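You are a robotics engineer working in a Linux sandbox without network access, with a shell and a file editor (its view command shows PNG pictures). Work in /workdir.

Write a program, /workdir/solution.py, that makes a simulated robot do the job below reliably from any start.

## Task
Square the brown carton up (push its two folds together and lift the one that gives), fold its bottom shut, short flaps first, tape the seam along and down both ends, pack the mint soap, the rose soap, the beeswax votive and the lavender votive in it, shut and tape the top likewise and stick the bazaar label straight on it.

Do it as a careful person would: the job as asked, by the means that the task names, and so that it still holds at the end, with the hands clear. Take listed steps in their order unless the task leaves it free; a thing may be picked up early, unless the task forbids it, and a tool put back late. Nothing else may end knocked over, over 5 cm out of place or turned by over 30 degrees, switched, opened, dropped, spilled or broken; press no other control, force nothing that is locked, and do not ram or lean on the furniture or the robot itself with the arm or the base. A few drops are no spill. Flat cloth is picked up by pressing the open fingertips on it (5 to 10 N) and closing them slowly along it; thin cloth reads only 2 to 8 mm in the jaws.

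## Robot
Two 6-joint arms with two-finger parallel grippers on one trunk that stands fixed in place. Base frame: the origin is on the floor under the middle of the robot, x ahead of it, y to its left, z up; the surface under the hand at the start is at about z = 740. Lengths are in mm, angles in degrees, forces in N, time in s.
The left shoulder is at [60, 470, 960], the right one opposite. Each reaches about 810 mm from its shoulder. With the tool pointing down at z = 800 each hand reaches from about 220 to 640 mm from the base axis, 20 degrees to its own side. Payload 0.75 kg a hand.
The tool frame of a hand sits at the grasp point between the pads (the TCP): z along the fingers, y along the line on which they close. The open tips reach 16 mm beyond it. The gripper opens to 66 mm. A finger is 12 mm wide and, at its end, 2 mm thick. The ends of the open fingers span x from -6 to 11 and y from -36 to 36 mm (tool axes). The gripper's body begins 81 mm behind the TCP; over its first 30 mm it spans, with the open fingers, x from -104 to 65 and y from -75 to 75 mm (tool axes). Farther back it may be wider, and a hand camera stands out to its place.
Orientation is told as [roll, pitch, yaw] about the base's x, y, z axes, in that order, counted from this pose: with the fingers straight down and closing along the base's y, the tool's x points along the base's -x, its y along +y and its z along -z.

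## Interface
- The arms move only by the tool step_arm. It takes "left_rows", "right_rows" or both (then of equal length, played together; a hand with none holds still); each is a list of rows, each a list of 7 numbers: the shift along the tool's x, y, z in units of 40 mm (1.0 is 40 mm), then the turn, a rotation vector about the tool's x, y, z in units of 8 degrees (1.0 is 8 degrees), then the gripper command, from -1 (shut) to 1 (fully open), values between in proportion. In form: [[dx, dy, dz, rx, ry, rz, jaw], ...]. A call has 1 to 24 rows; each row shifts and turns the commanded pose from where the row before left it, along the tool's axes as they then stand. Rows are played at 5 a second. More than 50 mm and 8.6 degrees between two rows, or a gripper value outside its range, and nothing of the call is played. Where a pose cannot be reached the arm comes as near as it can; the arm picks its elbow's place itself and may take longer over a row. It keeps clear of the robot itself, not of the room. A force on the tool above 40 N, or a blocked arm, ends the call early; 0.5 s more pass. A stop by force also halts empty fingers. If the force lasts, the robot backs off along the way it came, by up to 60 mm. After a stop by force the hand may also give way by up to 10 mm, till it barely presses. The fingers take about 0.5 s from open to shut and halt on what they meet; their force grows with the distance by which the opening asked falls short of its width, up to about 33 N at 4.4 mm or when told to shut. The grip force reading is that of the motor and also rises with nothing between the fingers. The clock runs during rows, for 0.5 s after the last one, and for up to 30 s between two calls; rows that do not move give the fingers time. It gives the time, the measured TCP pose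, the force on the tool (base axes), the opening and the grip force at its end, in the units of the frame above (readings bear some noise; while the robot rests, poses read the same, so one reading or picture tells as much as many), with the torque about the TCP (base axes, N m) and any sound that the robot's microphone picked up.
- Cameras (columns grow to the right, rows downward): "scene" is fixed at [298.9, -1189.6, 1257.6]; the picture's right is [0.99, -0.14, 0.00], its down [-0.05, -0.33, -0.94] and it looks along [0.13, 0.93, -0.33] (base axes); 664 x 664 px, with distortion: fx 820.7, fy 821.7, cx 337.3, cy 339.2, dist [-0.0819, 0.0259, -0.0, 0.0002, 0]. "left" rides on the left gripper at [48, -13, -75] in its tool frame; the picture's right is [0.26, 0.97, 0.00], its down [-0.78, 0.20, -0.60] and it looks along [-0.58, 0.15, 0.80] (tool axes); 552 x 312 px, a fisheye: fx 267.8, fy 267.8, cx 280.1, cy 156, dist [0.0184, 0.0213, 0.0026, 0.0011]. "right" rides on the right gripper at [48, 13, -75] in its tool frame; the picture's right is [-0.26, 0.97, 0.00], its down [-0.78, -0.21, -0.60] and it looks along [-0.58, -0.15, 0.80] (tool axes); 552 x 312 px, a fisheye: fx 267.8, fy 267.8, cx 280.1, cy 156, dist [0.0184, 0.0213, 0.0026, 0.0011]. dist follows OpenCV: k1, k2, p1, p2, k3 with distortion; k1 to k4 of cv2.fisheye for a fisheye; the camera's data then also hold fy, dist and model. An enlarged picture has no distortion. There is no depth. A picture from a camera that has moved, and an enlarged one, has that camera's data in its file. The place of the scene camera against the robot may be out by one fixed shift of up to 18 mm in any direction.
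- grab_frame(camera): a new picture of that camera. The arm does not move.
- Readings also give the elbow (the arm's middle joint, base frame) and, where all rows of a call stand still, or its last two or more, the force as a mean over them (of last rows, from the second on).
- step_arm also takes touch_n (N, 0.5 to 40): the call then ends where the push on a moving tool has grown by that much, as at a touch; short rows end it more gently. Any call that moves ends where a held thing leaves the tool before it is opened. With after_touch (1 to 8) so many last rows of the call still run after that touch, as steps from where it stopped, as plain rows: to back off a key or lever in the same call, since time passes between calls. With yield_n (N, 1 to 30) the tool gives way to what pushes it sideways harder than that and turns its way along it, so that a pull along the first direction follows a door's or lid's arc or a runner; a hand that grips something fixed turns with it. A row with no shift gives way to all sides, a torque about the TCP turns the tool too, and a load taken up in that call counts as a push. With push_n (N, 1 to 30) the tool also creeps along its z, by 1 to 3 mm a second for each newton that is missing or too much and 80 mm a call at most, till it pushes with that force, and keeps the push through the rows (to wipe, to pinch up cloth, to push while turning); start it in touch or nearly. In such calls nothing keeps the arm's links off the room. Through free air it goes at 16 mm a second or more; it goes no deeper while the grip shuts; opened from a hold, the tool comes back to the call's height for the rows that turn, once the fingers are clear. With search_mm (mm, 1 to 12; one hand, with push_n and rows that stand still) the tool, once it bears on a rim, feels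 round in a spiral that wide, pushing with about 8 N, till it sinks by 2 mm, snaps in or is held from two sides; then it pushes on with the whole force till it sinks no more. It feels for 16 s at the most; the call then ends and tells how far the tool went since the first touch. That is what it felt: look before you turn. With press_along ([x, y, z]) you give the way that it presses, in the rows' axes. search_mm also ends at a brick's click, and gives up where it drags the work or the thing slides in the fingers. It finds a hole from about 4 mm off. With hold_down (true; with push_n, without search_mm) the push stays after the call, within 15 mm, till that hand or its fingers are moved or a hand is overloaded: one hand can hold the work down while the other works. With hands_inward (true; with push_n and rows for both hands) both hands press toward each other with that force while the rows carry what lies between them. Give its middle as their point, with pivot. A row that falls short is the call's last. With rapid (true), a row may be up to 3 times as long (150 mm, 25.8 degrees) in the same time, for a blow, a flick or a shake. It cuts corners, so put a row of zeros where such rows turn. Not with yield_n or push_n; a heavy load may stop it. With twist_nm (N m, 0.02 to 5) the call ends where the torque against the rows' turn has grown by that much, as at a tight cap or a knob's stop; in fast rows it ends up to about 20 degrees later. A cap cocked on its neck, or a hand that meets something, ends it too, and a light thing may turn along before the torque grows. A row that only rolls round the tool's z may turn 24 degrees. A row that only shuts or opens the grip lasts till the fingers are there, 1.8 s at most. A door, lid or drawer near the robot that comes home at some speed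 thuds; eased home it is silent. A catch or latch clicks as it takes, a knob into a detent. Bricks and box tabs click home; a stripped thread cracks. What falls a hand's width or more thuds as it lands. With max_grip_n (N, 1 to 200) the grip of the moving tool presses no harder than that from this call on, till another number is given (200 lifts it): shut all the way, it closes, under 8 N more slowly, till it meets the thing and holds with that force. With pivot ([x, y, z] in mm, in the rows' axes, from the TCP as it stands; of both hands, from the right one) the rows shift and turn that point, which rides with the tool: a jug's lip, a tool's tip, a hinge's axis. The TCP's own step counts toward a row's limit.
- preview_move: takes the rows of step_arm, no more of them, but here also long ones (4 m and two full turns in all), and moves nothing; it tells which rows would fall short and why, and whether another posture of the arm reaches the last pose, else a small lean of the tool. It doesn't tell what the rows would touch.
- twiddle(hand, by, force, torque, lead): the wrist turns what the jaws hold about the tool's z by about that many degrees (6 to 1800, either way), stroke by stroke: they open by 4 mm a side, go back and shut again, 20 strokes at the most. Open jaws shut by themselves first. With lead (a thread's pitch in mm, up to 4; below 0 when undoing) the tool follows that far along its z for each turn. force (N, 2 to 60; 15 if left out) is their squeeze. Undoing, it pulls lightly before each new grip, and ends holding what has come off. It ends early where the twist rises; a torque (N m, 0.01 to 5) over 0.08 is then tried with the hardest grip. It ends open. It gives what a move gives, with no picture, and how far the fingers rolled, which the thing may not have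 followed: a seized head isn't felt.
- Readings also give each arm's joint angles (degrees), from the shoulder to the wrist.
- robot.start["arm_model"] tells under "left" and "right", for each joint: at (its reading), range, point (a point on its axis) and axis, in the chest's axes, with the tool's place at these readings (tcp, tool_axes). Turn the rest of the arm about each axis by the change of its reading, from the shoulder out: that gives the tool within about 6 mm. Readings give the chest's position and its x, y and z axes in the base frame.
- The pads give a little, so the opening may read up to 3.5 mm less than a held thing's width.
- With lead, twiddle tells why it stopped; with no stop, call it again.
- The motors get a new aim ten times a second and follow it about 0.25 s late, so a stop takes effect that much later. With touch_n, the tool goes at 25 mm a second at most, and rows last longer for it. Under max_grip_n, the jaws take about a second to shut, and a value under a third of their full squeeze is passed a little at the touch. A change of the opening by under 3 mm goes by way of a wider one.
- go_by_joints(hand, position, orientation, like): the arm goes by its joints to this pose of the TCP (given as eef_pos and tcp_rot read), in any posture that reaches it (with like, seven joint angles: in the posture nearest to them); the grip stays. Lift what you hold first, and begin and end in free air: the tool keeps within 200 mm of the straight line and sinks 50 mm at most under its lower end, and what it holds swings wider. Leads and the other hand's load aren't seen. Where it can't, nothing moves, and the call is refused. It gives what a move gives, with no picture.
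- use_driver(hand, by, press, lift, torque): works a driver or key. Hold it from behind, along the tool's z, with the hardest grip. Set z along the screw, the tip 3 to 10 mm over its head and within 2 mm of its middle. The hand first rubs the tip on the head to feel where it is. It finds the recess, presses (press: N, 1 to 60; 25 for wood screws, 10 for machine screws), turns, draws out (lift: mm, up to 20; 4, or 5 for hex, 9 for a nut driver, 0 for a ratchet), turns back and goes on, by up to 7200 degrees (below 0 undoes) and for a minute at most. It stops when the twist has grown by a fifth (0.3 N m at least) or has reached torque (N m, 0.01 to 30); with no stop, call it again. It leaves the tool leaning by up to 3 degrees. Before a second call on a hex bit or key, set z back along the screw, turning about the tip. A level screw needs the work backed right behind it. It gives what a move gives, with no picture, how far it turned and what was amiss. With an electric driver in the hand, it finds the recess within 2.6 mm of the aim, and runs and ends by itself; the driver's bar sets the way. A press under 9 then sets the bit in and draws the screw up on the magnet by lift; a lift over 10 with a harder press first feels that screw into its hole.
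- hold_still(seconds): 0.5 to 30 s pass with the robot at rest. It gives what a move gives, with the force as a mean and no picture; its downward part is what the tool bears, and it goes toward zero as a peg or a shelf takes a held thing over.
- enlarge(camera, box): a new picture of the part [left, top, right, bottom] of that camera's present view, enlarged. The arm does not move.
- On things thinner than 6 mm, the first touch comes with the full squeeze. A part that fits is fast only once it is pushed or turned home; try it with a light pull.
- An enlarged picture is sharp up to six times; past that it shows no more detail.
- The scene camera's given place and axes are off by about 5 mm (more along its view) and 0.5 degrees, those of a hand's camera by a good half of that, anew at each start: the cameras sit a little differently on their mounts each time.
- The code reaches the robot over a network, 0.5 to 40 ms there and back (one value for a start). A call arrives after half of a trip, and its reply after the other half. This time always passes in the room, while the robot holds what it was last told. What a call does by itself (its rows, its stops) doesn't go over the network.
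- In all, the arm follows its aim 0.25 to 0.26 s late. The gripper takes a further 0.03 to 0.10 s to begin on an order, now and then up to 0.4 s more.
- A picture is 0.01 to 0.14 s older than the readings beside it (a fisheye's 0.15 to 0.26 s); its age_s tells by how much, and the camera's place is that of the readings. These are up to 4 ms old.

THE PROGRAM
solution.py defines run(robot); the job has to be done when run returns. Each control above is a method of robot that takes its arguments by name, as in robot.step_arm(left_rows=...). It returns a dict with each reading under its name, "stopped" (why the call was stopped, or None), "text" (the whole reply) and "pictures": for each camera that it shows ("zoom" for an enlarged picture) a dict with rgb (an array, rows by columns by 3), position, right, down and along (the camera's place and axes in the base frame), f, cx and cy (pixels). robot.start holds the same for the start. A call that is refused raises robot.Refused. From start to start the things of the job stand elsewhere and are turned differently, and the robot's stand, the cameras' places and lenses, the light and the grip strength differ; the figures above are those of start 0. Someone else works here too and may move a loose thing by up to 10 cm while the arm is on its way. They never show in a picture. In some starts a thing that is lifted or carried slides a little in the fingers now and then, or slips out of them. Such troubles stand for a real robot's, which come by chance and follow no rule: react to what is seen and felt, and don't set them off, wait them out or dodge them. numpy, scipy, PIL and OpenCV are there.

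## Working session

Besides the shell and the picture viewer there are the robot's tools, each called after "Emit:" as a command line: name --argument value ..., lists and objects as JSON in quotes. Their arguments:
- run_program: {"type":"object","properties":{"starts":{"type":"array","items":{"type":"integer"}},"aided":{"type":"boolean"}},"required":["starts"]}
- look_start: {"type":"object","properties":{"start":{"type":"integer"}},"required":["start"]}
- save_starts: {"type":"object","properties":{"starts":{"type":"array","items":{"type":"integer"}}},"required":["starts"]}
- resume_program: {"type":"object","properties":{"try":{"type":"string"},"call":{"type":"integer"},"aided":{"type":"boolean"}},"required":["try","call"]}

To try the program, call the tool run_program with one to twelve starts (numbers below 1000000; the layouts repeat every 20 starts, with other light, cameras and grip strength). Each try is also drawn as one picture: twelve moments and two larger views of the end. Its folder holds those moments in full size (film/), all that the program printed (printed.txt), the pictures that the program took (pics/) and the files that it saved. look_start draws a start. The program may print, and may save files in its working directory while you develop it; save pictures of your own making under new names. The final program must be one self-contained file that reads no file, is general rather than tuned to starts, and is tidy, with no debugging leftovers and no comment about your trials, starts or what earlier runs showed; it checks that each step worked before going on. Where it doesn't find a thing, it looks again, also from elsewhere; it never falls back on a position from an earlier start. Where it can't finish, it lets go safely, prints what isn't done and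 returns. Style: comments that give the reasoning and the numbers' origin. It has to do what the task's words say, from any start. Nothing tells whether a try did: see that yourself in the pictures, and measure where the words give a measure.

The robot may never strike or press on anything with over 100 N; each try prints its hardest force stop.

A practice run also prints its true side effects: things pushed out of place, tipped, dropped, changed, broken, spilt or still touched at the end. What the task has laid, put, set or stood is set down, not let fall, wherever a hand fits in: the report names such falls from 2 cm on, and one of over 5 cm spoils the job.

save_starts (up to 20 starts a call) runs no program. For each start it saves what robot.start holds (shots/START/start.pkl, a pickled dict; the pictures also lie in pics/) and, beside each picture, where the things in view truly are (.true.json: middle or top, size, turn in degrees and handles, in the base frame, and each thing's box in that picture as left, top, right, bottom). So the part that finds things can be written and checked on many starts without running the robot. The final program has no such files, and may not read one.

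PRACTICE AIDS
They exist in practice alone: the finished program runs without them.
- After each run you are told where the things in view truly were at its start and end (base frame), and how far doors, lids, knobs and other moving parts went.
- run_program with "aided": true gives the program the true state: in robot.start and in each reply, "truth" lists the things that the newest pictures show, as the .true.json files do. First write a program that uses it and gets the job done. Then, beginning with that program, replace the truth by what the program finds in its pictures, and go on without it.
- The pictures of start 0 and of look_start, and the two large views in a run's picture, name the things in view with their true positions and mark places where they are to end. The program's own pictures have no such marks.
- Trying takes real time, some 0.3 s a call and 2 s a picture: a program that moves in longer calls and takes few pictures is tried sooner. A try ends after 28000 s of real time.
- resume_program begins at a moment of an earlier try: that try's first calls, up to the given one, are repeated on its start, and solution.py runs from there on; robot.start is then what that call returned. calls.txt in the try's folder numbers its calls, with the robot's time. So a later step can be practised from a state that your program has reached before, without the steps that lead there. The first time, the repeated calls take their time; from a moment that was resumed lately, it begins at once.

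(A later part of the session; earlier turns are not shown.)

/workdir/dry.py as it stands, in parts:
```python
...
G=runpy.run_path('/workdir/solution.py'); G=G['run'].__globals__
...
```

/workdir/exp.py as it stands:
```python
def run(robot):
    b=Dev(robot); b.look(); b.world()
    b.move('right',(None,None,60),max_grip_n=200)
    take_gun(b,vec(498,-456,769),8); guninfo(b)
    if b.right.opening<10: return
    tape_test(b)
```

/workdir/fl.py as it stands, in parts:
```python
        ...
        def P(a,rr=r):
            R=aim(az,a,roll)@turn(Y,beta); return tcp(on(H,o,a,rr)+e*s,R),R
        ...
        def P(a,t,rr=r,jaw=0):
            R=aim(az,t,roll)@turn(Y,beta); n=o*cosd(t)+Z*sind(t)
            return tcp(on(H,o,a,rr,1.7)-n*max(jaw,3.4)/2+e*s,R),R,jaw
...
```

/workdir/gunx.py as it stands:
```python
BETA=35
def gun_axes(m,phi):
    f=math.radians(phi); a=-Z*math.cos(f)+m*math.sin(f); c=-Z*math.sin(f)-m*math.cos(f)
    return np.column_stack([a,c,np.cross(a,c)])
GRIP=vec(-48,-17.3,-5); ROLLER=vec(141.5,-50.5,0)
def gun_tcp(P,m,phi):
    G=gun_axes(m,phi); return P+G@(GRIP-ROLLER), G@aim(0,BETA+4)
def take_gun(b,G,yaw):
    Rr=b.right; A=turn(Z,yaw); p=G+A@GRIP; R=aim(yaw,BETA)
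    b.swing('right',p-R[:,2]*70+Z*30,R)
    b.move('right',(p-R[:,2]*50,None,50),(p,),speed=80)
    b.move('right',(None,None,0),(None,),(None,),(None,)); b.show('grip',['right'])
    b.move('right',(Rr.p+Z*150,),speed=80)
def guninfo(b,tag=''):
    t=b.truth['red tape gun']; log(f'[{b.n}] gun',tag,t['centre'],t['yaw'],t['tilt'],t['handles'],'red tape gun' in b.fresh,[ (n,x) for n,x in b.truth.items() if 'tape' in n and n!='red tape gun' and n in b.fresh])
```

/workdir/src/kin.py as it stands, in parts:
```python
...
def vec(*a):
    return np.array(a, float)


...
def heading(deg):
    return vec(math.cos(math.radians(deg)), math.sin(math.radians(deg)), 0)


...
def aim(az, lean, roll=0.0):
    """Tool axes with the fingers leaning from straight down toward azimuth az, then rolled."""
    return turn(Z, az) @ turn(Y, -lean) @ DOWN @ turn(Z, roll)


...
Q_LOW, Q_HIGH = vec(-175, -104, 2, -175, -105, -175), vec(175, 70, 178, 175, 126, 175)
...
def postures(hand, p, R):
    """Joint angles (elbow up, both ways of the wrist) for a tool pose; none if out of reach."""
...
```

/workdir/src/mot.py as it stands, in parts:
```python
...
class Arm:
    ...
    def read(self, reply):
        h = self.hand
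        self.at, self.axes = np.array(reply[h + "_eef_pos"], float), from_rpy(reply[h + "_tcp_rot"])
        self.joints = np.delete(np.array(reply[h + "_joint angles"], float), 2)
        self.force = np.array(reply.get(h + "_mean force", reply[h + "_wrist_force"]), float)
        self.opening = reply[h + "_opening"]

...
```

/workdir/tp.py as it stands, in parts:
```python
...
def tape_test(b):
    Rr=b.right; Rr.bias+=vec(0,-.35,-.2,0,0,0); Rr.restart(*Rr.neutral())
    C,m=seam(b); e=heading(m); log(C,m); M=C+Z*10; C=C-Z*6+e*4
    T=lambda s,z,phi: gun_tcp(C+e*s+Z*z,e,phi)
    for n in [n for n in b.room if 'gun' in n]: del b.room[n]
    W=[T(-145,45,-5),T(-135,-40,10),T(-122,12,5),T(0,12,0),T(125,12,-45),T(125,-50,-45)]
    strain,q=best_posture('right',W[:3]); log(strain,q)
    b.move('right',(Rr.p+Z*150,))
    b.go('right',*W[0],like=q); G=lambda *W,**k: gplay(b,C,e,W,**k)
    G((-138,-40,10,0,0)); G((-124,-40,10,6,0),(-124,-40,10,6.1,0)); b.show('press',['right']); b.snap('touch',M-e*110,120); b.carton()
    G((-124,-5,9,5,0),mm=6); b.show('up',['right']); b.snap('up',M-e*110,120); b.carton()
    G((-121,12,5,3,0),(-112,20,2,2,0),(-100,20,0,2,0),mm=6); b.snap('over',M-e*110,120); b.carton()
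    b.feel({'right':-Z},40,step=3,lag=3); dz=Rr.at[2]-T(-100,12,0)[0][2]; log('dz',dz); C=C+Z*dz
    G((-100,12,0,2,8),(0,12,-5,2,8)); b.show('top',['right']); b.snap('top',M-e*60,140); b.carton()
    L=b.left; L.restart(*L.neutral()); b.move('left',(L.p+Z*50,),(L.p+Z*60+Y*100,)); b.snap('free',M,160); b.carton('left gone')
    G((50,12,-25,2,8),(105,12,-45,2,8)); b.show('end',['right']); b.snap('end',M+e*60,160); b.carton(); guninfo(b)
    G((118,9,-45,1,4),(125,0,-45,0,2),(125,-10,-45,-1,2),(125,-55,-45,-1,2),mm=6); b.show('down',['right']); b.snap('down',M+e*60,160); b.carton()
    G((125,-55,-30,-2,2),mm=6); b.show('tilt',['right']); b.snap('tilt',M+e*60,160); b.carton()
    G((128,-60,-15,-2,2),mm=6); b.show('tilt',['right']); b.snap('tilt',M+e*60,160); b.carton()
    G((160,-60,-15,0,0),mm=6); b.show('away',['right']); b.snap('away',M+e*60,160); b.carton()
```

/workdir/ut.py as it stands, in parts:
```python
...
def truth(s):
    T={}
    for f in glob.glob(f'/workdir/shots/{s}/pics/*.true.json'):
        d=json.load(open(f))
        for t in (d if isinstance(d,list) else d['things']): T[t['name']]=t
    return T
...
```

```bash
cd /workdir && cat sq.py fl.py; cat dry.py last.sh mk.sh ut.py mont.py
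```

```text
def square(b,top=134):
    L,Rr=b.left,b.right
    az=b.truth['brown carton inside']['yaw']; u=heading(az); w=vec(-u[1],u[0],0)
    F=np.array(b.truth['brown carton back wall']['centre'])-u*260; F[2]=740
    C=lambda a,bb,z: F+u*a+w*bb+Z*z
    RL=aim(az,45,-90); RR=aim(az+180,32,90)
    b.move_both([(None,None,0)],[(None,None,0)])
    b.swing('left',tcp(C(0,-5,70),RL),RL); b.swing('right',tcp(C(392,-5,70),RR),RR)
    b.move_both([(tcp(C(0,-5,24),RL),)],[(tcp(C(392,-5,14),RR),)])
    b.feel({'right':-Z},30,step=2,lag=2)
    zr=Rr.at[2]
    at=lambda p,z: vec(p[0],p[1],z)
    b.move('right',(at(Rr.p,zr+12),),(at(Rr.p,zr+7),),speed=40)
    b.move('left',(tcp(C(-8,-5,14),RL),))
    b.feel({'left':-Z},30,step=2,lag=2)
    if not b.feel({'right':-u},60,step=4,lag=3): raise Trouble('no fold')
    Rr.p=at(Rr.at,Rr.p[2]); P0=Rr.p.copy(); L0=L.at+L.R[:,2]*16
    arc=lambda t: P0+u*150*(cosd(t)-1)+Z*150*(sind(t)-.035)
    def push(f,*ts):
        d=unit(arc(ts[-1])-L.p); L.push=d*f*.7; Rr.push=-d*f
        b.move_both([(L.p,),(L.p,)],[(arc(t),) for t in ts]+[(arc(ts[-1]),)],speed=60); b.show((f,ts[-1])); b.look('right'); b.carton()
    push(5,2); push(5,12); push(13,12); push(7,16,20); push(4,30,40);  push(1,50,60); push(0,70,80,90)
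    b.move('right',(arc(90)-Z*2,))
    b.move('left',(L.p+Z*8-u*5,),(L.p-u*60+Z*90,),speed=80); b.look('right'); b.carton()
    b.move('right',*[(arc(t)-Z*2,) for t in np.linspace(90,top,6)],(None,),speed=50); b.snap('over',C(110,0,70),220); b.carton(); b.show()
    b.move('right',*[(arc(t)-Z*1.5,) for t in np.linspace(top,90,6)],(arc(90)+Z*40,),speed=50); b.snap('rel',C(110,0,70),220); b.carton()
def tube(b):
    T=b.truth; l=np.array(T['brown carton left wall']['centre']); r=np.array(T['brown carton right wall']['centre'])
    return (l+r)/2, azimuth(r-l)
def carry(b,poses,f=5,speed=90):
    """poses: (left tip middle, left R, right tip, right R) waypoints"""
    rows={'left':[],'right':[]}
    for a,c in zip(poses,poses[1:]):
        n=max(1,math.ceil(max(np.linalg.norm(c[0]-a[0])*5/speed,np.linalg.norm(c[2]-a[2])*5/speed,np.linalg.norm(rotvec(a[1].T@c[1]))/5,np.linalg.norm(rotvec(a[3].T@c[3]))/5)))
        for k in range(1,n+1):
            t=k/n; l=a[0]+(c[0]-a[0])*t; r=a[2]+(c[2]-a[2])*t; Rl=blend(a[1],c[1],t); Rr=blend(a[3],c[3],t); d=unit(r-l)
            rows['left'].append(Row(tcp(l,Rl),Rl,b.left.jaw,d*f)); rows['right'].append(Row(tcp(r,Rr),Rr,b.right.jaw,-d*f))
    return b.play(rows)
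def tip(a): return a.p+a.R[:,2]*16
def part(b,n): return np.array(b.truth['brown carton '+n]['centre'],float)
def stand(b,goal,gaz):
    L,Rr=b.left,b.right; b.look()
    az=b.truth['brown carton']['yaw']; u=heading(az); w=heading(az+90)
    P=part(b,'back bottom flap')
    H=vec(P[0]+20,min(P[1],-130),1025); G=vec(*goal,1000)+heading(gaz+90)*75
    def way(roll): return [(P-w*70+Z*100,aim(az+90,85,roll)),(P-w*70,aim(az+90,85,roll)),(P,aim(az+90,85,roll)),(P+Z*50,aim(az+90,85,roll)),(P+(H-P)*.8,aim(az+90,55,roll)),(H,aim(az+90,-5,roll)),(G,aim(gaz+90,-5,roll)),(G-Z*44,aim(gaz+90,-5,roll))]
    opts=[(*best_posture('right',way(r)),r) for r in (90,-90)]; log(opts)
    _,q,roll=min(opts,key=lambda a:a[0]); W=way(roll)
    b.world(); b.room['carton']=block((part(b,'back wall')+b.truth['brown carton']['centre'])/2,az,(250,251,157))
    b.move('left',(L.p+Z*100+Y*60,))
    b.go('right',*W[0],jaw=60,like=q); b.move('right',W[1],W[2],speed=100); b.snap('pre',P,220)
    b.move('right',(None,None,0),(None,),(None,)); b.show('pinch',['right']); b.snap('pinch',P,220); b.carton()
    b.move('right',W[3],speed=80); b.snap('lift',P,260); b.carton()
    b.move('right',W[4],W[5],speed=100); b.snap('hang',H-Z*100,260); b.carton()
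    b.move('right',W[6],speed=100); b.snap('over',G-Z*100,260); b.carton()
    b.move('right',W[7],speed=40); b.snap('down',G-Z*100,260); b.carton(); b.show('down',['right'])
    b.move('right',(None,None,40),(None,),(G+Z*40,)); b.snap('stands',G-Z*100,260); b.carton()
    for n in ('left wall','right wall','front wall','back wall'):
        if 'brown carton '+n in b.truth: log(n,part(b,n))

def carton_truth(b,rim):
    b.look(); b.world()
    T=b.truth; f=np.array(T['brown carton']['centre']); bk=part(b,'back wall')
    c=Carton((f+bk)/2,wrap(T['brown carton']['yaw']-150,180)+150,rim); b.room.update(c.boxes()); log('carton',c.p,c.yaw); return c
def fold_pair(b,c,sides,top,r=50):
    plan={}
    for hand,k in sides.items():
        tips=[c.on_flap(k,c.folds[k],r)+c.out(k)*22+Z*40,c.on_flap(k,c.folds[k],r)+c.out(k)*22]+[c.on_flap(k,a,r) for a in np.linspace(c.folds[k],top,7)]
        ways=[([(tcp(t,R),R) for t in tips],-abs(d)/10) for d in (-80,-60,-40,-20,0,20,40,60,80) for lean in (15,30,45) for roll in (0,90,-90,180) for R in [aim(azimuth(-c.out(k))+d,lean,roll)]]
        # the pushed flap must be met by the tip only
        plan[hand]=pick(b,hand,ways,skip=(f'carton flap {k}',))
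        R=plan[hand][2][0][1]; log(hand,plan[hand][:2],plan[hand][3],'az',azimuth(R[:,2]),'lean',math.degrees(math.acos(-R[2,2])))
    for hand,(_,_,poses,q) in plan.items(): b.go(hand,*poses[0],jaw=0,like=q)
    P={h:plan[h][2] for h in plan}; M=c.p+Z*c.rim
    for i,j in ((1,2),(2,5),(5,7),(7,9)):
        b.move_both(P['left'][i:j],P['right'][i:j],speed=60); b.snap('f',M,200); b.carton(); b.show()
    b.move_both([(b.left.p+Z*60,)],[(b.right.p+Z*60,)],speed=60); b.snap('up',M,200); b.carton()
def flapinfo(b,name):
    t=b.truth['brown carton '+name]; H=np.array(t['pivot'],float); a=unit(t['axis'])
    o=unit(np.cross(Z,a)); return H,o,t['now']
def on(H,o,a,r,off=0): return H+r*(Z*cosd(a)-o*sind(a))+off*(o*cosd(a)+Z*sind(a))
def flaps_room(b,end='bottom'):
    b.look()
    for n in [n for n in b.room if 'carton' in n]: del b.room[n]
    for s in ('left','right','front','back'):
        n=f'{s} {end} flap'
        if 'brown carton '+n not in b.truth: continue
        H,o,a=flapinfo(b,n); w=LONG if s in('front','back') else WIDE; R=turn(Z,azimuth(o))@turn(Y,-a)
        b.room['carton '+n]=Box(H+R@vec(0,0,37.5),R,vec(1.7,w/2,37.5))
        b.room['carton wall '+s]=block(vec(H[0],H[1],(H[2]+740)/2),azimuth(o),(3.4,w,H[2]-740))
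def report(hand,plan):
    R=plan[2][0][1]; log(hand,'worth/gap',np.array(plan[:2]),'q',plan[3],'az %.0f lean %.0f'%(azimuth(R[:,2]),math.degrees(math.acos(min(1,-R[2,2])))))
def bend(b,hand,name,top=45,M=None,r=45,end='bottom'):
    flaps_room(b,end); H,o,a0=flapinfo(b,name); az=azimuth(o); arm=b.arms[hand]; log(name,H,az,a0); e=np.cross(Z,o)
    def way(roll,beta,s):
        def P(a,rr=r):
            R=aim(az,a,roll)@turn(Y,beta); return tcp(on(H,o,a,rr)+e*s,R),R
        return [P(a0,110),P(a0)]+[P(a) for a in np.linspace(a0,top,6)[1:]]
    plan=pick(b,hand,[(way(ro,be,s),-abs(be)/10-abs(s)/10) for ro in (90,-90) for be in (0,-15,15,-30,30,-45,45) for s in (0,-25,25)],skip=('carton '+name,),other=b.other(hand))
    report(hand,plan); _,_,W,q=plan
    b.go(hand,*W[0],jaw=50,like=q); b.move(hand,W[1],speed=80)
    b.move(hand,(None,None,0),(None,),(None,)); b.show('pinch',[hand]); b.snap('pinch',M,200); b.carton()
    b.move(hand,*W[2:],speed=60,spin=20); b.show('bent',[hand]); b.snap('bent',M,200); b.carton()
    b.move(hand,(None,None,30),(None,),(arm.p+(Z*cosd(top)-o*sind(top))*45,)); b.look(); b.carton('set')
def press(b,hand,name,deep,M,r=55,end='bottom'):
    flaps_room(b,end); H,o,a0=flapinfo(b,name); arm=b.arms[hand]
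    def way(R):
        return [(tcp(on(H,o,a0,r,15),R)+Z*40,R),(tcp(on(H,o,a0,r,15),R),R)]+[(tcp(on(H,o,a,r,3),R),R) for a in np.linspace(a0,max(deep),5)]
    plan=pick(b,hand,[(way(aim(az,le,ro)),-le/10) for az in range(0,360,30) for le in (5,15,25,35) for ro in (0,90,-90,180)],skip=('carton '+name,),other=b.other(hand))
    report(hand,plan); _,_,W,q=plan; R=W[0][1]
    P=lambda a,off=3: (tcp(on(H,o,a,r,off),R),R)
    b.go(hand,*W[0],jaw=0,like=q); b.move(hand,W[1])
    for d in deep:
        b.move(hand,*[P(a) for a in np.linspace(a0,d,8)],speed=70); b.show('deep',[hand]); b.snap('deep',M,200); b.carton(d)
        a0=max(a0,d-50)
        b.move(hand,*[P(a,6) for a in np.linspace(d,a0,4)],(P(a0,6)[0]+Z*30,),speed=70); b.look(); b.carton('set')
    b.move(hand,(vec(*arm.p[:2],H[2]+70),))
def fork(b,hand,name,tau=40,last=100,M=None,r=48,end='bottom'):
    flaps_room(b,end); H,o,a0=flapinfo(b,name); az=azimuth(o); arm=b.arms[hand]; log(name,H,az,a0); e=np.cross(Z,o)
    def way(roll,beta,s,tend):
        def P(a,t,rr=r,jaw=0):
            R=aim(az,t,roll)@turn(Y,beta); n=o*cosd(t)+Z*sind(t)
            return tcp(on(H,o,a,rr,1.7)-n*max(jaw,3.4)/2+e*s,R),R,jaw
        W=[P(a0,a0,110),P(a0,a0)]+[P(a,a) for a in np.linspace(a0,tau,4)[1:]]
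        for k in np.linspace(0,1,9)[1:]:
            a=tau+(last-tau)*k; t=tau+(tend-tau)*k
            W.append(P(a,t,jaw=3+(75-r)*sind(min(a-t,90))+8*k**3))
        return W
    ways={(ro,be,s,te):way(ro,be,s,te) for ro in (90,-90) for be in (0,-10,10,-20,20) for s in (0,-15,15) for te in (10,25)}
    plan=pick(b,hand,[([w[:2] for w in W],-abs(k[1])/10-abs(k[2])/10-k[3]/20) for k,W in ways.items()],skip=('carton '+name,'carton wall')+tuple('carton '+n for n in ('left','right') if name[0] in 'fb'),other=b.other(hand))
    report(hand,plan); _,_,W,q=plan; key,W=next((k,V) for k,V in ways.items() if V[0][0] is W[0][0]); log(key)
    b.go(hand,*W[0][:2],jaw=50,like=q); b.move(hand,W[1][:2],speed=80)
    b.move(hand,(None,None,0),(None,),(None,)); b.show('pinch',[hand])
    b.move(hand,*W[2:5],speed=60,spin=25); b.look(); b.carton('bent')
    b.move(hand,*W[5:9],speed=60,spin=30); b.snap('mid',M,200); b.carton('mid')
    b.move(hand,*W[9:],speed=60,spin=30); b.show('down',[hand]); b.snap('down',M,200); b.carton('down')
    b.move(hand,(arm.p+Z*30+o*3,),(arm.p+Z*60+o*10,),(arm.p+Z*100+o*10,),speed=80); b.look(); b.carton('set')
def squeeze(b,hand,name,M,gaps=(40,28),end='bottom'):
    flaps_room(b,end); H,o,a0=flapinfo(b,name); az=azimuth(o); arm=b.arms[hand]; e=np.cross(Z,o)
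    def way(roll,beta,s,t):
        R=aim(az,t,roll)@turn(Y,beta); P=lambda x,z:(tcp(H-o*x+Z*z+e*s,R),R)
        return [P(15,75),P(15,30),P(20,0),P(20,-20),P(17,-30),P(12,-40)]
    plan=pick(b,hand,[(way(ro,be,s,t),-abs(be)/10-abs(s)/10) for ro in (90,-90) for be in (0,-10,10,-20,20) for s in (0,-15,15) for t in (0,)],jaw=66,skip=('carton '+name,'carton wall'),other=b.other(hand))
    report(hand,plan); _,_,W,q=plan
    b.go(hand,*W[0],jaw=66,like=q); b.move(hand,*W[1:4],speed=70); b.snap('sq0',M,200); b.carton()
    for w,g in zip(W[4:],gaps):
        b.move(hand,(*w,g),(None,),(None,),speed=70); b.show('sq',[hand]); b.snap('sq',M,200); b.carton()
    b.move(hand,(*W[3],66),W[0],speed=70); b.look(); b.carton('set')
def pin(b,hand,name,tau=30,last=100,M=None,r=61,G=10,end='bottom'):
    flaps_room(b,end); H,o,a0=flapinfo(b,name); az=azimuth(o); arm=b.arms[hand]; log(name,H,az,a0); e=np.cross(Z,o)
    def way(roll,beta,s,tend):
        def P(a,t,rr=r):
            R=aim(az,t,roll)@turn(Y,beta); n=o*cosd(t)+Z*sind(t); g=(75-r)*sind(min(a-t,90))
            return tcp(on(H,o,a,rr)-n*g/2+e*s,R),R
        W=[P(a0,a0,110),P(a0,a0)]+[P(a,a) for a in np.linspace(a0,tau,4)[1:]]
        return W+[P(tau+(last-tau)*k,tau+(tend-tau)*k) for k in np.linspace(0,1,9)[1:]]
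    ways={(ro,be,s,te):way(ro,be,s,te) for ro in (90,-90) for be in (0,-10,10,-20,20) for s in (0,-15,15) for te in (10,25)}
    plan=pick(b,hand,[(W,-abs(k[1])/10-abs(k[2])/10-k[3]/20) for k,W in ways.items()],skip=('carton '+name,'carton wall')+tuple('carton '+n for n in ('left','right') if name[0] in 'fb'),other=b.other(hand))
    report(hand,plan); _,_,W,q=plan; log(next(k for k,V in ways.items() if V is W))
    b.go(hand,*W[0],jaw=50,like=q); b.move(hand,W[1],speed=80)
    b.move(hand,(None,None,0),*[(None,)]*5,max_grip_n=G); b.show('pinch',[hand])
    b.move(hand,*W[2:5],speed=60,spin=25); b.look(); b.carton('bent')
    b.move(hand,*W[5:9],speed=60,spin=30); b.snap('mid',M,200); b.carton('mid')
    b.move(hand,*W[9:],speed=60,spin=30); b.show('down',[hand]); b.snap('down',M,200); b.carton('down')
    b.move(hand,(None,None,40),(None,),(None,),(arm.p+Z*30-o*10,),(arm.p+Z*60,),(arm.p+Z*90,),speed=80,max_grip_n=200); b.look(); b.carton('set')
def lean_of(R): return math.degrees(math.acos(min(1,-R[2,2])))
def longs(b,M,r=55,end='bottom',top=93):
    flaps_room(b,end); F={n:flapinfo(b,f'{n} {end} flap') for n in('front','back')}
    names=sorted(F,key=lambda n:-F[n][1][1]); P={}
    for hand,n in zip(('left','right'),names):
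        H,o,a0=F[n]
        tips=[on(H,o,a0,r,30)+Z*30,on(H,o,a0,r,20)]+[on(H,o,a,r,1.7+5*sind(a)) for a in np.linspace(a0,top,7)]
        ways=[([(tcp(t,R),R) for t in tips],-abs(d)/10-abs(le-45)/10) for d in (-40,-20,0,20,40) for le in (35,45,55,65) for ro in (0,90,-90) for R in [aim(azimuth(-o)+d,le,ro)]]
        plan=pick(b,hand,ways,skip=('carton',)); report(hand,plan); P[hand]=plan[2]
        b.go(hand,*plan[2][0],jaw=0,like=plan[3])
    for i,j in ((1,2),(2,5),(5,9)):
        b.move_both(P['left'][i:j],P['right'][i:j],speed=60); b.snap('f',M,200); b.carton()
    b.show()
    b.move_both(*[P[h][7:4:-1]+[(P[h][5][0]+Z*40,)] for h in SIDE],speed=60); b.snap('up',M,200); b.carton('set')
def seam(b,end='bottom'):
    flaps_room(b,end); f,k=(flapinfo(b,f'{n} {end} flap') for n in('front','back'))
    return (f[0]+k[0])/2+Z*2, wrap(azimuth(f[1])+90-150,180)+150
def hold(b,M,s=40,end='bottom',deep=5):
    C,m=seam(b,end); T=C+heading(m)*s
    ways=[([(tcp(T+Z*z,R),R) for z in (85,50,0)],-abs(d)/3-le/10) for d in (0,-10,-20,-30,-40) for le in (40,50,55,60,65) for R in [aim(m+180+d,le,0)]]
    plan=pick(b,'left',ways,jaw=66,skip=('carton front','carton back')); report('left',plan); W=plan[2]
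    b.go('left',*W[0],jaw=66,like=plan[3]); b.move('left',W[1],speed=80); b.snap('h0',M,200); b.snap('h0',cam='left')
    b.move('left',W[2],(W[2][0]-Z*deep,),speed=50); b.snap('hold',M,200); b.carton('hold'); b.show('',['left'])
def rows_of(W,jaw=0,mm=12):
    out=[]
    for a,c in zip(W,W[1:]):
        n=max(1,math.ceil(np.linalg.norm(c[0]-a[0])/mm),math.ceil(np.linalg.norm(rotvec(a[1].T@c[1]))/6))
        out+=[Row(a[0]+(c[0]-a[0])*k/n,blend(a[1],c[1],k/n),jaw,a[2]+(c[2]-a[2])*k/n) for k in range(1,n+1)]
    return out
def shut_longs(b,M,r=55,end='bottom'):
    C,m=seam(b,end); F={n:flapinfo(b,f'{n} {end} flap') for n in('front','back')}; e=heading(m)
    names=sorted(F,key=lambda n:-F[n][1][1]); P={}; O=np.zeros(3)
    for hand,n,s in zip(('left','right'),names,(60,25)):
        H,o,a0=F[n]; H=H+e*s
        f=lambda a,rr=r:-(o*cosd(a)+Z*sind(a))*11*(.425*a+6*min(1,a/10))/rr
        tips=[(on(H,o,0,r,30)+Z*30,O),(on(H,o,0,r,20),O),(on(H,o,0,r,1.7),O)]+[(on(H,o,a,r,1.7+5*sind(a)),f(a)) for a in (15,30,45)]
        if hand=='left': tips+=[(on(H,o,a,r,1.7+5*sind(a)),f(a)) for a in (50,55,60)]+[(H-o*72+Z*24,-Z*6),(H-o*92+Z*14,-Z*6),(H-o*92+Z*6,-Z*10)]
        else: tips+=[(on(H,o,a,r,1.7+5*sind(a)),f(a)) for a in (60,75,90)]+[(on(H,o,90,r,6),f(90)*1.3)]*3
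        ways=[([(tcp(t,R),R) for t,_ in tips],-abs(d)/10-abs(le-(65 if hand=='left' else 40))/5) for d in (-20,0,20,40) for le in ((60,65,70) if hand=='left' else (30,40,50)) for ro in ((180,) if hand=='left' else (0,)) for R in [aim(azimuth(-o)+d,le,ro)]]
        plan=pick(b,hand,ways,skip=('carton f','carton b')); report(hand,plan); P[hand]=[(*w,t[1]) for w,t in zip(plan[2],tips)]
        b.go(hand,*plan[2][0],jaw=0,like=plan[3])
    for i,j in ((0,5),(5,8),(8,11)):
        rows={h:[] for h in SIDE}
        for k in range(i,j):
            part={h:rows_of(P[h][k:k+2]) for h in SIDE}; n=max(map(len,part.values()))
            for h in SIDE: rows[h]+=part[h]+part[h][-1:]*(n-len(part[h]))
        b.play(rows); b.snap('f',M,200); b.carton(); b.show()
    b.left.push=-Z*18; b.move('left',(None,),(None,))
    b.right.push=O; b.move('right',(None,),(b.right.p+Z*60,),speed=60); b.snap('held',M,200); b.snap('held',cam='left'); b.carton('held'); b.show()
"""dry.py START: runs solution.py on a kinematic mock (no contacts) to catch reach errors."""
import sys,os,pickle,runpy,numpy as np
from ut import *
s=int(sys.argv[1]); st=pickle.load(open(f'/workdir/shots/{s}/start.pkl','rb')); st['truth']=list(truth(s).values())
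st['truth'].append(dict(name='red tape gun',centre=[504,-451,769],yaw=10,tilt=0,handles=[]))
for t in st['truth']:
    if os.environ.get('T') and t['name'] in eval(os.environ['T']): t['centre']=eval(os.environ['T'])[t['name']]
st['truth'].append(dict(name='brown carton',centre=[460,-40,742],yaw=-90,tilt=0))
if len(sys.argv)>3:
    T={t['name']:t for t in st['truth']}
    for n,name,kw,r in records(sys.argv[2]):
        if n<=int(sys.argv[3]):
            T.update({t['name']:t for t in r.get('truth') or []}); st.update({k:x for k,x in r.items() if k!='truth'})
    st['truth']=list(T.values())
os.makedirs('/tmp/dry',exist_ok=True); os.chdir('/tmp/dry')
G=runpy.run_path('/workdir/solution.py'); G=G['run'].__globals__
class Mock:
    class Refused(Exception): pass
    def __init__(m):
        m.start=st; m.t=0; m.n=0
        m.q={h:np.delete(np.array(st[h+'_joint angles']),2) for h in SIDE}
        m.c={h:links(h,m.q[h]+G['SAG'])[2:] for h in SIDE}; m.j={h:st[h+'_opening'] for h in SIDE}
    def reply(m,**k):
        r=dict(st); r['pictures']={}; r['text']=''; r['stopped']=None; r['t']=m.t; m.n+=1
        for h in SIDE:
            p,R=links(h,m.q[h])[2:]
            r[h+'_eef_pos']=p; r[h+'_tcp_rot']=to_rpy(R); r[h+'_joint angles']=np.insert(m.q[h],2,0); r[h+'_opening']=m.j[h]
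        r.update(k); return r
    def step_arm(m,**k):
        for h in SIDE:
            for row in k.get(h+'_rows',[]):
                p,R=m.c[h]; m.c[h]=p+R@np.array(row[:3])*40,R@from_rotvec(np.array(row[3:6])*8); m.j[h]=(row[6]+1)*33
                q=G['nearest_posture'](h,*m.c[h],m.q[h])
                if q is not None: m.q[h]=q-G['SAG']
        m.t+=.5+.2*len(k.get('left_rows') or k.get('right_rows')); return m.reply()
    def go_by_joints(m,hand,position,orientation,like):
        m.c[hand]=np.array(position),from_rpy(orientation); m.q[hand]=np.delete(like,2); m.t+=3; return m.reply()
    def grab_frame(m,camera): return m.reply(pictures={camera:st['pictures'][camera]})
    def enlarge(m,camera,box): return m.reply(pictures={'zoom':st['pictures'][camera]})
    def hold_still(m,seconds): return m.reply()
def feel(self,ways,reach,*a,**k):
    self.play({h:self.arms[h].plan([(self.arms[h].p+d*reach*.5,)],100,30) for h,d in ways.items()}); return set(ways)
G['Body'].feel=feel
m=Mock(); G['run'](m); print('dry ok',m.n,'calls',round(m.t),'s')
#!/bin/bash
rm -f pics/a.png; D=$(ls -d runs/* | tail -1); date +%H:%M; echo $D $(tail -1 $D/calls.txt | cut -c1-40); cat $D/log.txt; grep -A30 Traceback $D/printed.txt | tail -5
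ls $D/s*.jpg >/dev/null 2>&1 && python3 mont.py pics/a.png ${1:-4} ${2:-480} $D/s*.jpg
#!/bin/bash
cat src/kin.py src/cam.py src/room.py src/mot.py src/box.py src/dev.py "$@" > solution.py; python3 -m py_compile solution.py && echo ok
import json,glob,pickle,sys,numpy as np,cv2
exec(open('/workdir/src/kin.py').read()); exec(open('/workdir/src/cam.py').read())
np.set_printoptions(suppress=True,linewidth=200,precision=1)
def load(stem):
    d=json.load(open(stem+'.json')); d['rgb']=cv2.imread(stem+'.png')[...,::-1]; return View(d)
def truth(s):
    T={}
    for f in glob.glob(f'/workdir/shots/{s}/pics/*.true.json'):
        d=json.load(open(f))
        for t in (d if isinstance(d,list) else d['things']): T[t['name']]=t
    return T
def rectify(v,O,a,b,ra,rb,k):
    jj,ii=np.meshgrid(np.arange(ra[0],ra[1],1/k),np.arange(rb[1],rb[0],-1/k))
    px=v.pixels(O+jj[...,None]*a+ii[...,None]*b).astype(np.float32)
    return cv2.remap(np.ascontiguousarray(v.rgb[...,::-1]),px[...,0],px[...,1],cv2.INTER_CUBIC)
def records(run):
    f=open(glob.glob(f'/workdir/runs/{run}*')[-1]+'/rec.pkl','rb')
    while True:
        try: yield pickle.load(f)
        except EOFError: return
def torques(r,h):
    q=np.delete(np.array(r[h+'_joint angles']),2); pts,dirs,p,R=links(h,q)
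    return q,np.cross(dirs,p-pts)@np.array(r[h+'_wrist_force'])/1000+dirs@np.array(r[h+'_torque'])
import sys,cv2,numpy as np,os
out,cols,w=sys.argv[1],int(sys.argv[2]),int(sys.argv[3]); cells=[]
for f in sys.argv[4:]:
    im=cv2.imread(f); im=cv2.resize(im,(w,round(im.shape[0]*w/im.shape[1])),interpolation=cv2.INTER_AREA)
    cv2.putText(im,os.path.basename(f).rsplit('.',1)[0],(2,12),0,.45,(0,255,255),1); cells.append(im)
cells.sort(key=lambda c:-c.shape[0])
rows=[]
for i in range(0,len(cells),cols):
    r=cells[i:i+cols]; h=max(c.shape[0] for c in r); row=np.zeros((h,w*cols,3),np.uint8)
    for k,c in enumerate(r): row[:c.shape[0],k*w:k*w+w]=c
    rows.append(row)
cv2.imwrite(out,np.vstack(rows))
```

View /workdir/start0/pics/000_scene.png

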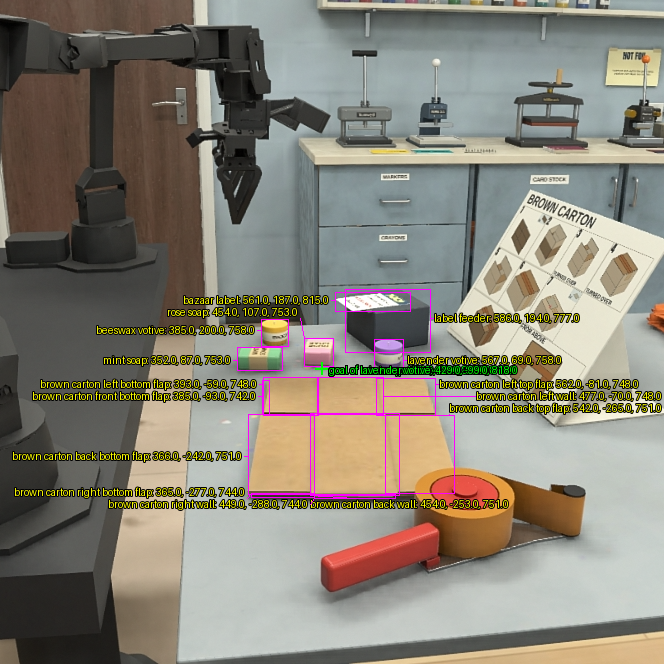

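```bash
cd /workdir && cat > /tmp/r2.py <<'E'
import sys; sys.path.insert(0,'/workdir')
from ut import *
exec(open('/workdir/gunx.py').read())
for m in (170,140):
  e=heading(m); C=vec(404,-172,913)
  print('m',m)
  for s,z in ((-124,-40),(-112,12),(-50,12),(0,12),(50,12),(105,12),(125,0),(125,-50)):
    out=[]
    for phi in (30,15,0,-15,-30,-45,-60,-75):
        qs=postures('right',*gun_tcp(C+e*s+Z*z,e,phi))
        out.append('%4d:'%phi+('%3d,%4d,%3d'%(qs[0][2],qs[0][3],qs[0][4]) if qs else '     -      '))
    print(s,z,' '.join(out))
E
python3 /tmp/r2.py
```

```text
m 170
-124 -40   30:     -         15: 27,  51, 90    0: 65,  48, 69  -15: 88,  50, 51  -30:108,  57, 32  -45:124,  95, 14  -60:137, 174, 24  -75:145,-169, 53
-112 12   30:     -         15:     -          0: 59,  46, 74  -15: 83,  44, 56  -30:102,  45, 37  -45:119,  56, 15  -60:134, 179, 12  -75:144,-163, 40
-50 12   30: 21,  58, 99   15: 56,  51, 83    0: 77,  47, 68  -15: 95,  43, 51  -30:112,  39, 31  -45:126,  24,  9  -60:139,-131, 17  -75:148,-141, 45
0 12   30: 55,  56, 89   15: 73,  51, 77    0: 89,  47, 63  -15:104,  41, 47  -30:117,  29, 27  -45:130, -31, 11  -60:141,-109, 26  -75:149,-125, 52
50 12   30: 73,  57, 83   15: 85,  52, 72    0: 98,  46, 59  -15:110,  36, 42  -30:122,  11, 25  -45:132, -56, 20  -60:141, -97, 38  -75:147,-112, 59
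105 12   30: 87,  58, 78   15: 97,  52, 67    0:106,  44, 54  -15:116,  27, 38  -30:125, -13, 26  -45:133, -66, 33  -60:139, -90, 51  -75:143,-101, 68
125 0   30: 94,  59, 75   15:102,  53, 64    0:111,  44, 50  -15:120,  24, 34  -30:128, -24, 26  -45:134, -70, 37  -60:139, -89, 55  -75:142, -98, 71
125 -50   30: 99,  61, 71   15:109,  57, 58    0:119,  50, 43  -15:128,  32, 25  -30:135, -39, 17  -45:141, -86, 35  -60:144, -98, 56  -75:143,-102, 73
m 140
-124 -40   30: 75,  59, 69   15: 86,  53, 57    0: 98,  44, 42  -15:108,  26, 25  -30:116, -30, 15  -45:123, -87, 27  -60:127,-105, 45  -75:128,-113, 63
-112 12   30: 71,  57, 72   15: 81,  48, 61    0: 91,  37, 48  -15:100,  17, 34  -30:109, -23, 25  -45:116, -69, 31  -60:122, -93, 45  -75:125,-106, 61
-50 12   30: 85,  58, 65   15: 92,  48, 54    0: 98,  31, 42  -15:104,   2, 32  -30:110, -39, 31  -45:114, -70, 41  -60:118, -87, 54  -75:119, -97, 67
0 12   30: 94,  59, 60   15: 98,  46, 49    0:102,  24, 38  -15:106, -11, 32  -30:109, -47, 38  -45:111, -70, 49  -60:113, -83, 61  -75:113, -92, 72
50 12   30:101,  59, 54   15:103,  42, 43    0:105,  14, 35  -15:106, -23, 35  -30:106, -52, 44  -45:106, -69, 56  -60:106, -80, 67  -75:105, -88, 76
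105 12   30:108,  59, 47   15:107,  35, 37    0:106,   0, 34  -15:104, -33, 40  -30:102, -55, 52  -45: 99, -67, 63  -60: 97, -76, 73  -75: 94, -84, 81
125 0   30:111,  60, 43   15:110,  34, 33    0:108,  -5, 31  -15:105, -38, 40  -30:101, -56, 53  -45: 98, -68, 64  -60: 94, -76, 74  -75: 91, -83, 82
125 -50   30:117,  70, 39   15:117,  45, 26    0:115,  -7, 22  -15:112, -46, 33  -30:108, -63, 48  -45:103, -72, 61  -60: 98, -78, 72  -75: 92, -84, 82
```

```bash
cd /workdir && python3 - <<'E'
s=open('tp.py').read()
s=s.replace("G((50,12,-25,2,8),(105,12,-45,2,8));","G((50,12,-5,2,8),(98,12,-12,2,8),(106,12,-30,2,8),(110,12,-45,2,8));")
open('tp.py','w').write(s)
E
./mk.sh gunx.py sq.py fl.py tp.py exp.py; grep -n "" runs/040_start13/calls.txt | tail -3; python3 dry.py 13 040 1000; tail -5 /tmp/dry/log.txt
```

```text
ok
174:174 204.6 s step_arm
175:175 207.1 s step_arm
176:176 207.1 s enlarge
dry ok 6 calls 9 s
[5] grip r p=[ 454.5 -478.8  761.7] e=[ 1.6  1.  -2.3] F=[-4.3 -0.3  3.9] o=0.0 q=[  -5   25  135  152   16 -164]
[6] gun  [498.0, -450.0, 907.0] 11.0 5 [[409.0, -485.0, 914.0]] True []
```

```bash
cd /workdir && sed -i 's/if b.right.opening<10: return/if 0.01<b.right.opening<10: return/' exp.py && ./mk.sh gunx.py sq.py fl.py tp.py exp.py; python3 dry.py 13 040 1000; tail -3 /tmp/dry/log.txt
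```

```text
ok
[18] top r p=[ 411.6 -170.  1104. ] e=[-6.6 -1.5 -8. ] F=[-4.3 -0.3  3.9] o=0.0 q=[ 26  -1  96  45  58 106]
[19]  bbf=90 btf=5 bw=93 fbf=90 ftf=-3 lbf=90 ltf=1 lw=87 rbf=90 rtf=0 rw=87 ([421.0, -96.0, 866.0], 171.0, 90)
[21] left gone bbf=90 btf=5 bw=93 fbf=90 ftf=-3 lbf=90 ltf=1 lw=87 rbf=90 rtf=0 rw=87 ([421.0, -96.0, 866.0], 171.0, 90)Traceback (most recent call last):
  File "/workdir/dry.py", line 44, in <module>
    m=Mock(); G['run'](m); print('dry ok',m.n,'calls',round(m.t),'s')
              ~~~~~~~~^^^
  File "/workdir/solution.py", line 914, in run
    tape_test(b)
    ~~~~~~~~~^^^
  File "/workdir/solution.py", line 904, in tape_test
    G((50,12,-5,2,8),(98,12,-12,2,8),(106,12,-30,2,8),(110,12,-45,2,8)); b.show('end',['right']); b.snap('end',M+e*60,160); b.carton(); guninfo(b)
    ~^^^^^^^^^^^^^^^^^^^^^^^^^^^^^^^^^^^^^^^^^^^^^^^^^^^^^^^^^^^^^^^^^^
  File "/workdir/solution.py", line 897, in <lambda>
    b.go('right',*W[0],like=q); G=lambda *W,**k: gplay(b,C,e,W,**k)
                                                 ~~~~~^^^^^^^^^^^^^
  File "/workdir/solution.py", line 888, in gplay
    return b.play({'right':rows_of(P,0,mm)},**k)
           ~~~~~~^^^^^^^^^^^^^^^^^^^^^^^^^^^^^^^
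  File "/workdir/solution.py", line 624, in play
    r = super().play(rows, **k)
  File "/workdir/solution.py", line 426, in play
    steps = {h: self.arms[h].commands(r + r[-1:] * (n - len(r))) for h, r in rows.items()}
                ~~~~~~~~~~~~~~~~~~~~~^^^^^^^^^^^^^^^^^^^^^^^^^^^
  File "/workdir/solution.py", line 370, in commands
    raise Trouble(f"the {self.hand} arm cannot reach {np.round(p)} that way")
<run_path>.Trouble: the right arm cannot reach [ 216. -136. 1093.] that way
```

```bash
cd /workdir && cat > /tmp/r2.py <<'E'
import sys; sys.path.insert(0,'/workdir')
from ut import *
exec(open('/workdir/gunx.py').read())
for m,C in ((170,vec(404,-172,913)),(140,vec(404,-172,913)),(140,vec(450,-220,913)),(110,vec(450,-220,913)),(80,vec(450,-220,913))):
  e=heading(m)
  print('m',m,C)
  for s,z in ((-124,-40),(-112,12),(0,12),(105,12),(125,-50)):
    out=[]
    for phi in (15,0,-15,-30,-45,-60):
        qs=postures('right',*gun_tcp(C+e*s+Z*z,e,phi))
        out.append('%4d:'%phi+('%3d,%4d,%3d,%4d'%tuple(qs[0][2:]) if qs else '       -         '))
    print('%4d %3d'%(s,z),' '.join(out))
E
python3 /tmp/r2.py
```

```text
m 170 [ 404. -172.  913.]
-124 -40   15: 27,  51, 90, 124    0: 65,  48, 69, 104  -15: 88,  50, 51,  89  -30:108,  57, 32,  71  -45:124,  95, 14,  24  -60:137, 174, 24, -61
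-112  12   15:       -             0: 59,  46, 74, 111  -15: 83,  44, 56,  98  -30:102,  45, 37,  85  -45:119,  56, 15,  65  -60:134, 179, 12, -65
   0  12   15: 73,  51, 77, 117    0: 89,  47, 63, 109  -15:104,  41, 47, 104  -30:117,  29, 27, 108  -45:130, -31, 11, 161  -60:141,-109, 26,-125
 105  12   15: 97,  52, 67, 117    0:106,  44, 54, 116  -15:116,  27, 38, 125  -30:125, -13, 26, 159  -45:133, -66, 33,-153  -60:139, -90, 51,-131
 125 -50   15:109,  57, 58, 107    0:119,  50, 43, 107  -15:128,  32, 25, 120  -30:135, -39, 17,-171  -45:141, -86, 35,-126  -60:144, -98, 56,-112
m 140 [ 404. -172.  913.]
-124 -40   15: 86,  53, 57, 119    0: 98,  44, 42, 118  -15:108,  26, 25, 127  -30:116, -30, 15, 178  -45:123, -87, 27,-130  -60:127,-105, 45,-115
-112  12   15: 81,  48, 61, 127    0: 91,  37, 48, 128  -15:100,  17, 34, 138  -30:109, -23, 25, 170  -45:116, -69, 31,-150  -60:122, -93, 45,-131
   0  12   15: 98,  46, 49, 134    0:102,  24, 38, 147  -15:106, -11, 32, 174  -30:109, -47, 38,-156  -45:111, -70, 49,-140  -60:113, -83, 61,-133
 105  12   15:107,  35, 37, 152    0:106,   0, 34, 179  -15:104, -33, 40,-154  -30:102, -55, 52,-141  -45: 99, -67, 63,-137  -60: 97, -76, 73,-135
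 125 -50   15:117,  45, 26, 142    0:115,  -7, 22,-170  -15:112, -46, 33,-137  -30:108, -63, 48,-127  -45:103, -72, 61,-125  -60: 98, -78, 72,-126
m 140 [ 450. -220.  913.]
-124 -40   15: 73,  52, 64, 119    0: 88,  46, 49, 113  -15:101,  37, 31, 112  -30:113,   8, 13, 133  -45:123, -94, 15,-129  -60:130,-118, 37,-109
-112  12   15: 67,  49, 69, 126    0: 82,  41, 55, 121  -15: 95,  29, 39, 123  -30:107,   1, 23, 142  -45:117, -62, 20,-161  -60:125,-101, 35,-128
   0  12   15: 90,  48, 56, 128    0: 98,  34, 44, 133  -15:105,   7, 32, 151  -30:111, -35, 29,-173  -45:117, -70, 39,-145  -60:120, -88, 52,-131
 105  12   15:104,  44, 45, 138    0:106,  17, 36, 157  -15:107, -21, 34,-172  -30:108, -51, 43,-149  -45:109, -69, 55,-138  -60:109, -80, 66,-133
 125 -50   15:114,  53, 34, 128    0:116,  17, 23, 157  -15:117, -35, 26,-154  -30:116, -64, 40,-131  -45:114, -76, 54,-124  -60:111, -83, 67,-122
m 110 [ 450. -220.  913.]
-124 -40   15:110,  51, 36, 130    0:113,  18, 25, 156  -15:114, -31, 26,-160  -30:113, -61, 39,-135  -45:112, -75, 53,-127  -60:110, -84, 65,-124
-112  12   15:104,  41, 42, 143    0:105,  11, 34, 165  -15:105, -25, 36,-165  -30:105, -52, 46,-146  -45:105, -68, 57,-138  -60:104, -79, 68,-134
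   0  12   15:108,  21, 31, 171    0:104, -16, 36,-158  -15: 98, -41, 47,-142  -30: 93, -56, 60,-137  -45: 87, -66, 71,-137  -60: 82, -73, 79,-139
 105  12   15:106,  -8, 29,-150    0: 96, -33, 44,-134  -15: 85, -46, 59,-132  -30: 73, -55, 72,-135  -45: 61, -63, 82,-142  -60: 49, -71, 90,-151
 125 -50   15:113, -21, 18,-134    0:103, -44, 37,-120  -15: 91, -52, 54,-121  -30: 78, -58, 68,-126  -45: 64, -64, 80,-134  -60: 47, -71, 89,-146
m 80 [ 450. -220.  913.]
-124 -40   15:133, -20, 22,-135    0:123, -47, 42,-114  -15:113, -55, 59,-112  -30:102, -59, 73,-116  -45: 92, -63, 84,-121  -60: 81, -68, 92,-129
-112  12   15:124, -18, 33,-136    0:114, -41, 51,-121  -15:103, -51, 66,-120  -30: 92, -57, 79,-124  -45: 82, -63, 89,-130  -60: 73, -68, 96,-138
   0  12   15:113, -41, 42,-104    0: 98, -47, 61,-109  -15: 81, -51, 76,-117  -30: 63, -56, 89,-128  -45: 40, -64,101,-143  -60:       -         
 105  12   15: 96, -47, 51, -94    0: 75, -47, 70,-107  -15: 46, -51, 88,-123  -30:       -           -45:       -           -60:       -         
 125 -50   15:101, -54, 45, -82    0: 80, -51, 64, -98  -15: 52, -52, 83,-116  -30:       -           -45:       -           -60:       -         
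```

```bash
cd /workdir; cat > /tmp/r3.py <<'E'
import sys; sys.path.insert(0,'/workdir')
from ut import *
exec(open('/workdir/gunx.py').read())
def tcp2(P,m,phi,beta,roll):
    G=gun_axes(m,phi); return P+G@(GRIP-ROLLER), G@aim(0,beta,roll)
def path(C,m,beta,roll,p0,p1,s0):
    e=heading(m)
    W=[(-124,-50,p0),(-124,0,p0),(-112,12,p0),(s0,12,min(p0,0)),(110,12,p1),(124,0,p1),(124,-55,p1),(124,-55,p1+20)]
    out=[]
    for a,b in zip(W,W[1:]):
        n=max(1,int(max(abs(b[0]-a[0])/30,abs(b[2]-a[2])/6)))
        for k in range(n):
            w=np.array(a)+(np.array(b)-a)*k/n; out.append(tcp2(C+e*w[0]+Z*w[1],e,w[2],beta,roll))
    return out
def margin(P):
    best=(-99,None)
    for q in postures('right',*P[0]):
        qs=[q]
        for p in P[1:]:
            c=postures('right',*p)
            if not c: return (-99,None)
            qs.append(min(c,key=lambda a:np.abs(a-qs[-1]).sum()))
        qs=np.array(qs)
        mg=min((qs-Q_LOW).min(),(Q_HIGH-qs).min(),qs[:,2].min()-30,np.abs(qs[:,4]).min()-10,60-np.abs(np.diff(qs,axis=0)).max())
        best=max(best,(mg,qs),key=lambda a:a[0])
    return best
if __name__=='__main__':
  for beta,roll in ((39,0),(39,180),(55,180)):
    print('beta',beta,'roll',roll,' m:',list(range(60,211,15)))
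    for C in ((400,-170),(440,-170),(400,-220),(440,-220),(480,-220),(400,-270),(440,-270)):
        print(C,' '.join('%4.0f'%min(max(margin(path(vec(*C,z),m,beta,roll,8,-48,s0))[0] for s0 in (-60,60)) for z in (913,845)) for m in range(60,211,15)))
E
python3 /tmp/r3.py
```

```text
beta 39 roll 0  m: [60, 75, 90, 105, 120, 135, 150, 165, 180, 195, 210]
(400, -170)  -99  -99  -99  -99  -99  -99  -99  -88  -99  -99  -99
(440, -170)  -99  -99  -99  -99  -99  -99  -99  -89  -99  -99  -99
(400, -220)  -99  -99  -99  -82  -99  -99  -99  -91  -99  -99  -99
(440, -220)  -99  -99  -99  -99  -99  -99  -99  -80  -99  -99  -99
(480, -220)  -99  -99  -99  -99  -99  -99  -94  -99  -99  -99  -99
(400, -270)  -99  -99  -83  -84  -99  -99  -99  -80  -99  -99  -99
(440, -270)  -99  -99  -99  -99  -99  -99  -90  -86  -99  -99  -99
beta 39 roll 180  m: [60, 75, 90, 105, 120, 135, 150, 165, 180, 195, 210]
(400, -170)  -99  -99  -99  -99   11   11   10    5  -99  -99  -99
(440, -170)  -99  -99  -99  -99   12   12    9   -9  -99  -99  -99
(400, -220)  -99  -99  -99    5   12   12   10    5  -99  -99  -99
(440, -220)  -99  -99  -99    6   11   11    8   -3  -99  -99  -99
(480, -220)  -99  -99  -99   -0   12   11    5  -99  -99  -99  -99
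(400, -270)  -99  -99   -1   11   12   12   10    7  -18  -99  -99
(440, -270)  -99  -99  -99   11   11   10    6   -1  -99  -99  -99
beta 55 roll 180  m: [60, 75, 90, 105, 120, 135, 150, 165, 180, 195, 210]
(400, -170)  -99  -99  -99  -99   -8   35   26  -99  -99  -99  -99
(440, -170)  -99  -99  -99  -99  -99   33    4  -99  -99  -99  -99
(400, -220)  -99  -99  -99  -99   28   35   29   -0  -99  -99  -99
(440, -220)  -99  -99  -99  -99   25   35   10  -99  -99  -99  -99
(480, -220)  -99  -99  -99  -99   20   19  -99  -99  -99  -99  -99
(400, -270)  -99  -99  -99   13   33   34   30    5  -99  -99  -99
(440, -270)  -99  -99  -99    5   35   34   11  -99  -99  -99  -99
```

```bash
cd /workdir && ls runs/040_start13 runs/034_start13 | head -50; python3 - <<'E'
from ut import *
for s in range(20):
    T=truth(s); g=T.get('red tape gun')
    print(s, g and (g['centre'],g['yaw']), [n for n in T if 'carton' not in n and n not in ('mint soap','rose soap','beeswax votive','lavender votive','label feeder','bazaar label','red tape gun')])
E
```

```text
runs/034_start13:
calls.txt
film
film.png
log.txt
pics
printed.txt
rec.pkl
s070_down.jpg
s072_stands.jpg
s080_mid.jpg
s082_down.jpg
solution.py

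runs/040_start13:
calls.txt
film
film.png
log.txt
pics
printed.txt
rec.pkl
s040_f.jpg
s042_f.jpg
s044_f.jpg
s047_held.jpg
s048_held.jpg
s056_gun.jpg
solution.py
0 None []
1 None []
2 None []
3 None []
4 None []
5 None []
6 None []
7 None []
8 None []
9 None []
10 None []
11 None []
12 None []
13 None []
14 None []
15 None []
16 None []
17 None []
18 None []
19 None []
```

```bash
cd /workdir && for r in 034 038 039; do echo "== $r"; sed -n '/^def run/,$p' runs/${r}_start13/solution.py; done; python3 mont.py pics/a.png 5 400 $(for s in $(seq 0 19); do echo shots/$s/pics/000_scene.png; done)
```

```text
== 034
def run(robot):
    b=Dev(robot); square(b); stand(b,(420,-190),170); M=vec(420,-190,900)
    for n in ('left bottom flap','right bottom flap'):
        fork(b,'right',n,M=M); squeeze(b,'right',n,M)
    b.snap('end',M,200)
== 038
def run(robot):
    b=Dev(robot); b.look(); b.world(); M=vec(420,-180,900)
    pin(b,'right','right bottom flap',M=M,G=7)
    for n in ('right','left'): squeeze(b,'right',n+' bottom flap',M,gaps=(28,13))
    pin(b,'right','front bottom flap',M=M,last=95,G=10,tau=25)
    pin(b,'right','back bottom flap',M=M,last=95,G=10,tau=25)
    b.snap('end',M,200)
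== 039
def run(robot):
    b=Dev(robot); b.look(); b.world(); M=vec(420,-180,900)
    if not os.getcwd().endswith('dry'):
        pin(b,'right','right bottom flap',M=M,G=7)
        for n in ('right','left'): squeeze(b,'right',n+' bottom flap',M,gaps=(28,13))
    log('LONG'); longs(b,M)
    b.move('right',(b.right.p+vec(0,-100,60),))
    hold(b,M)
```

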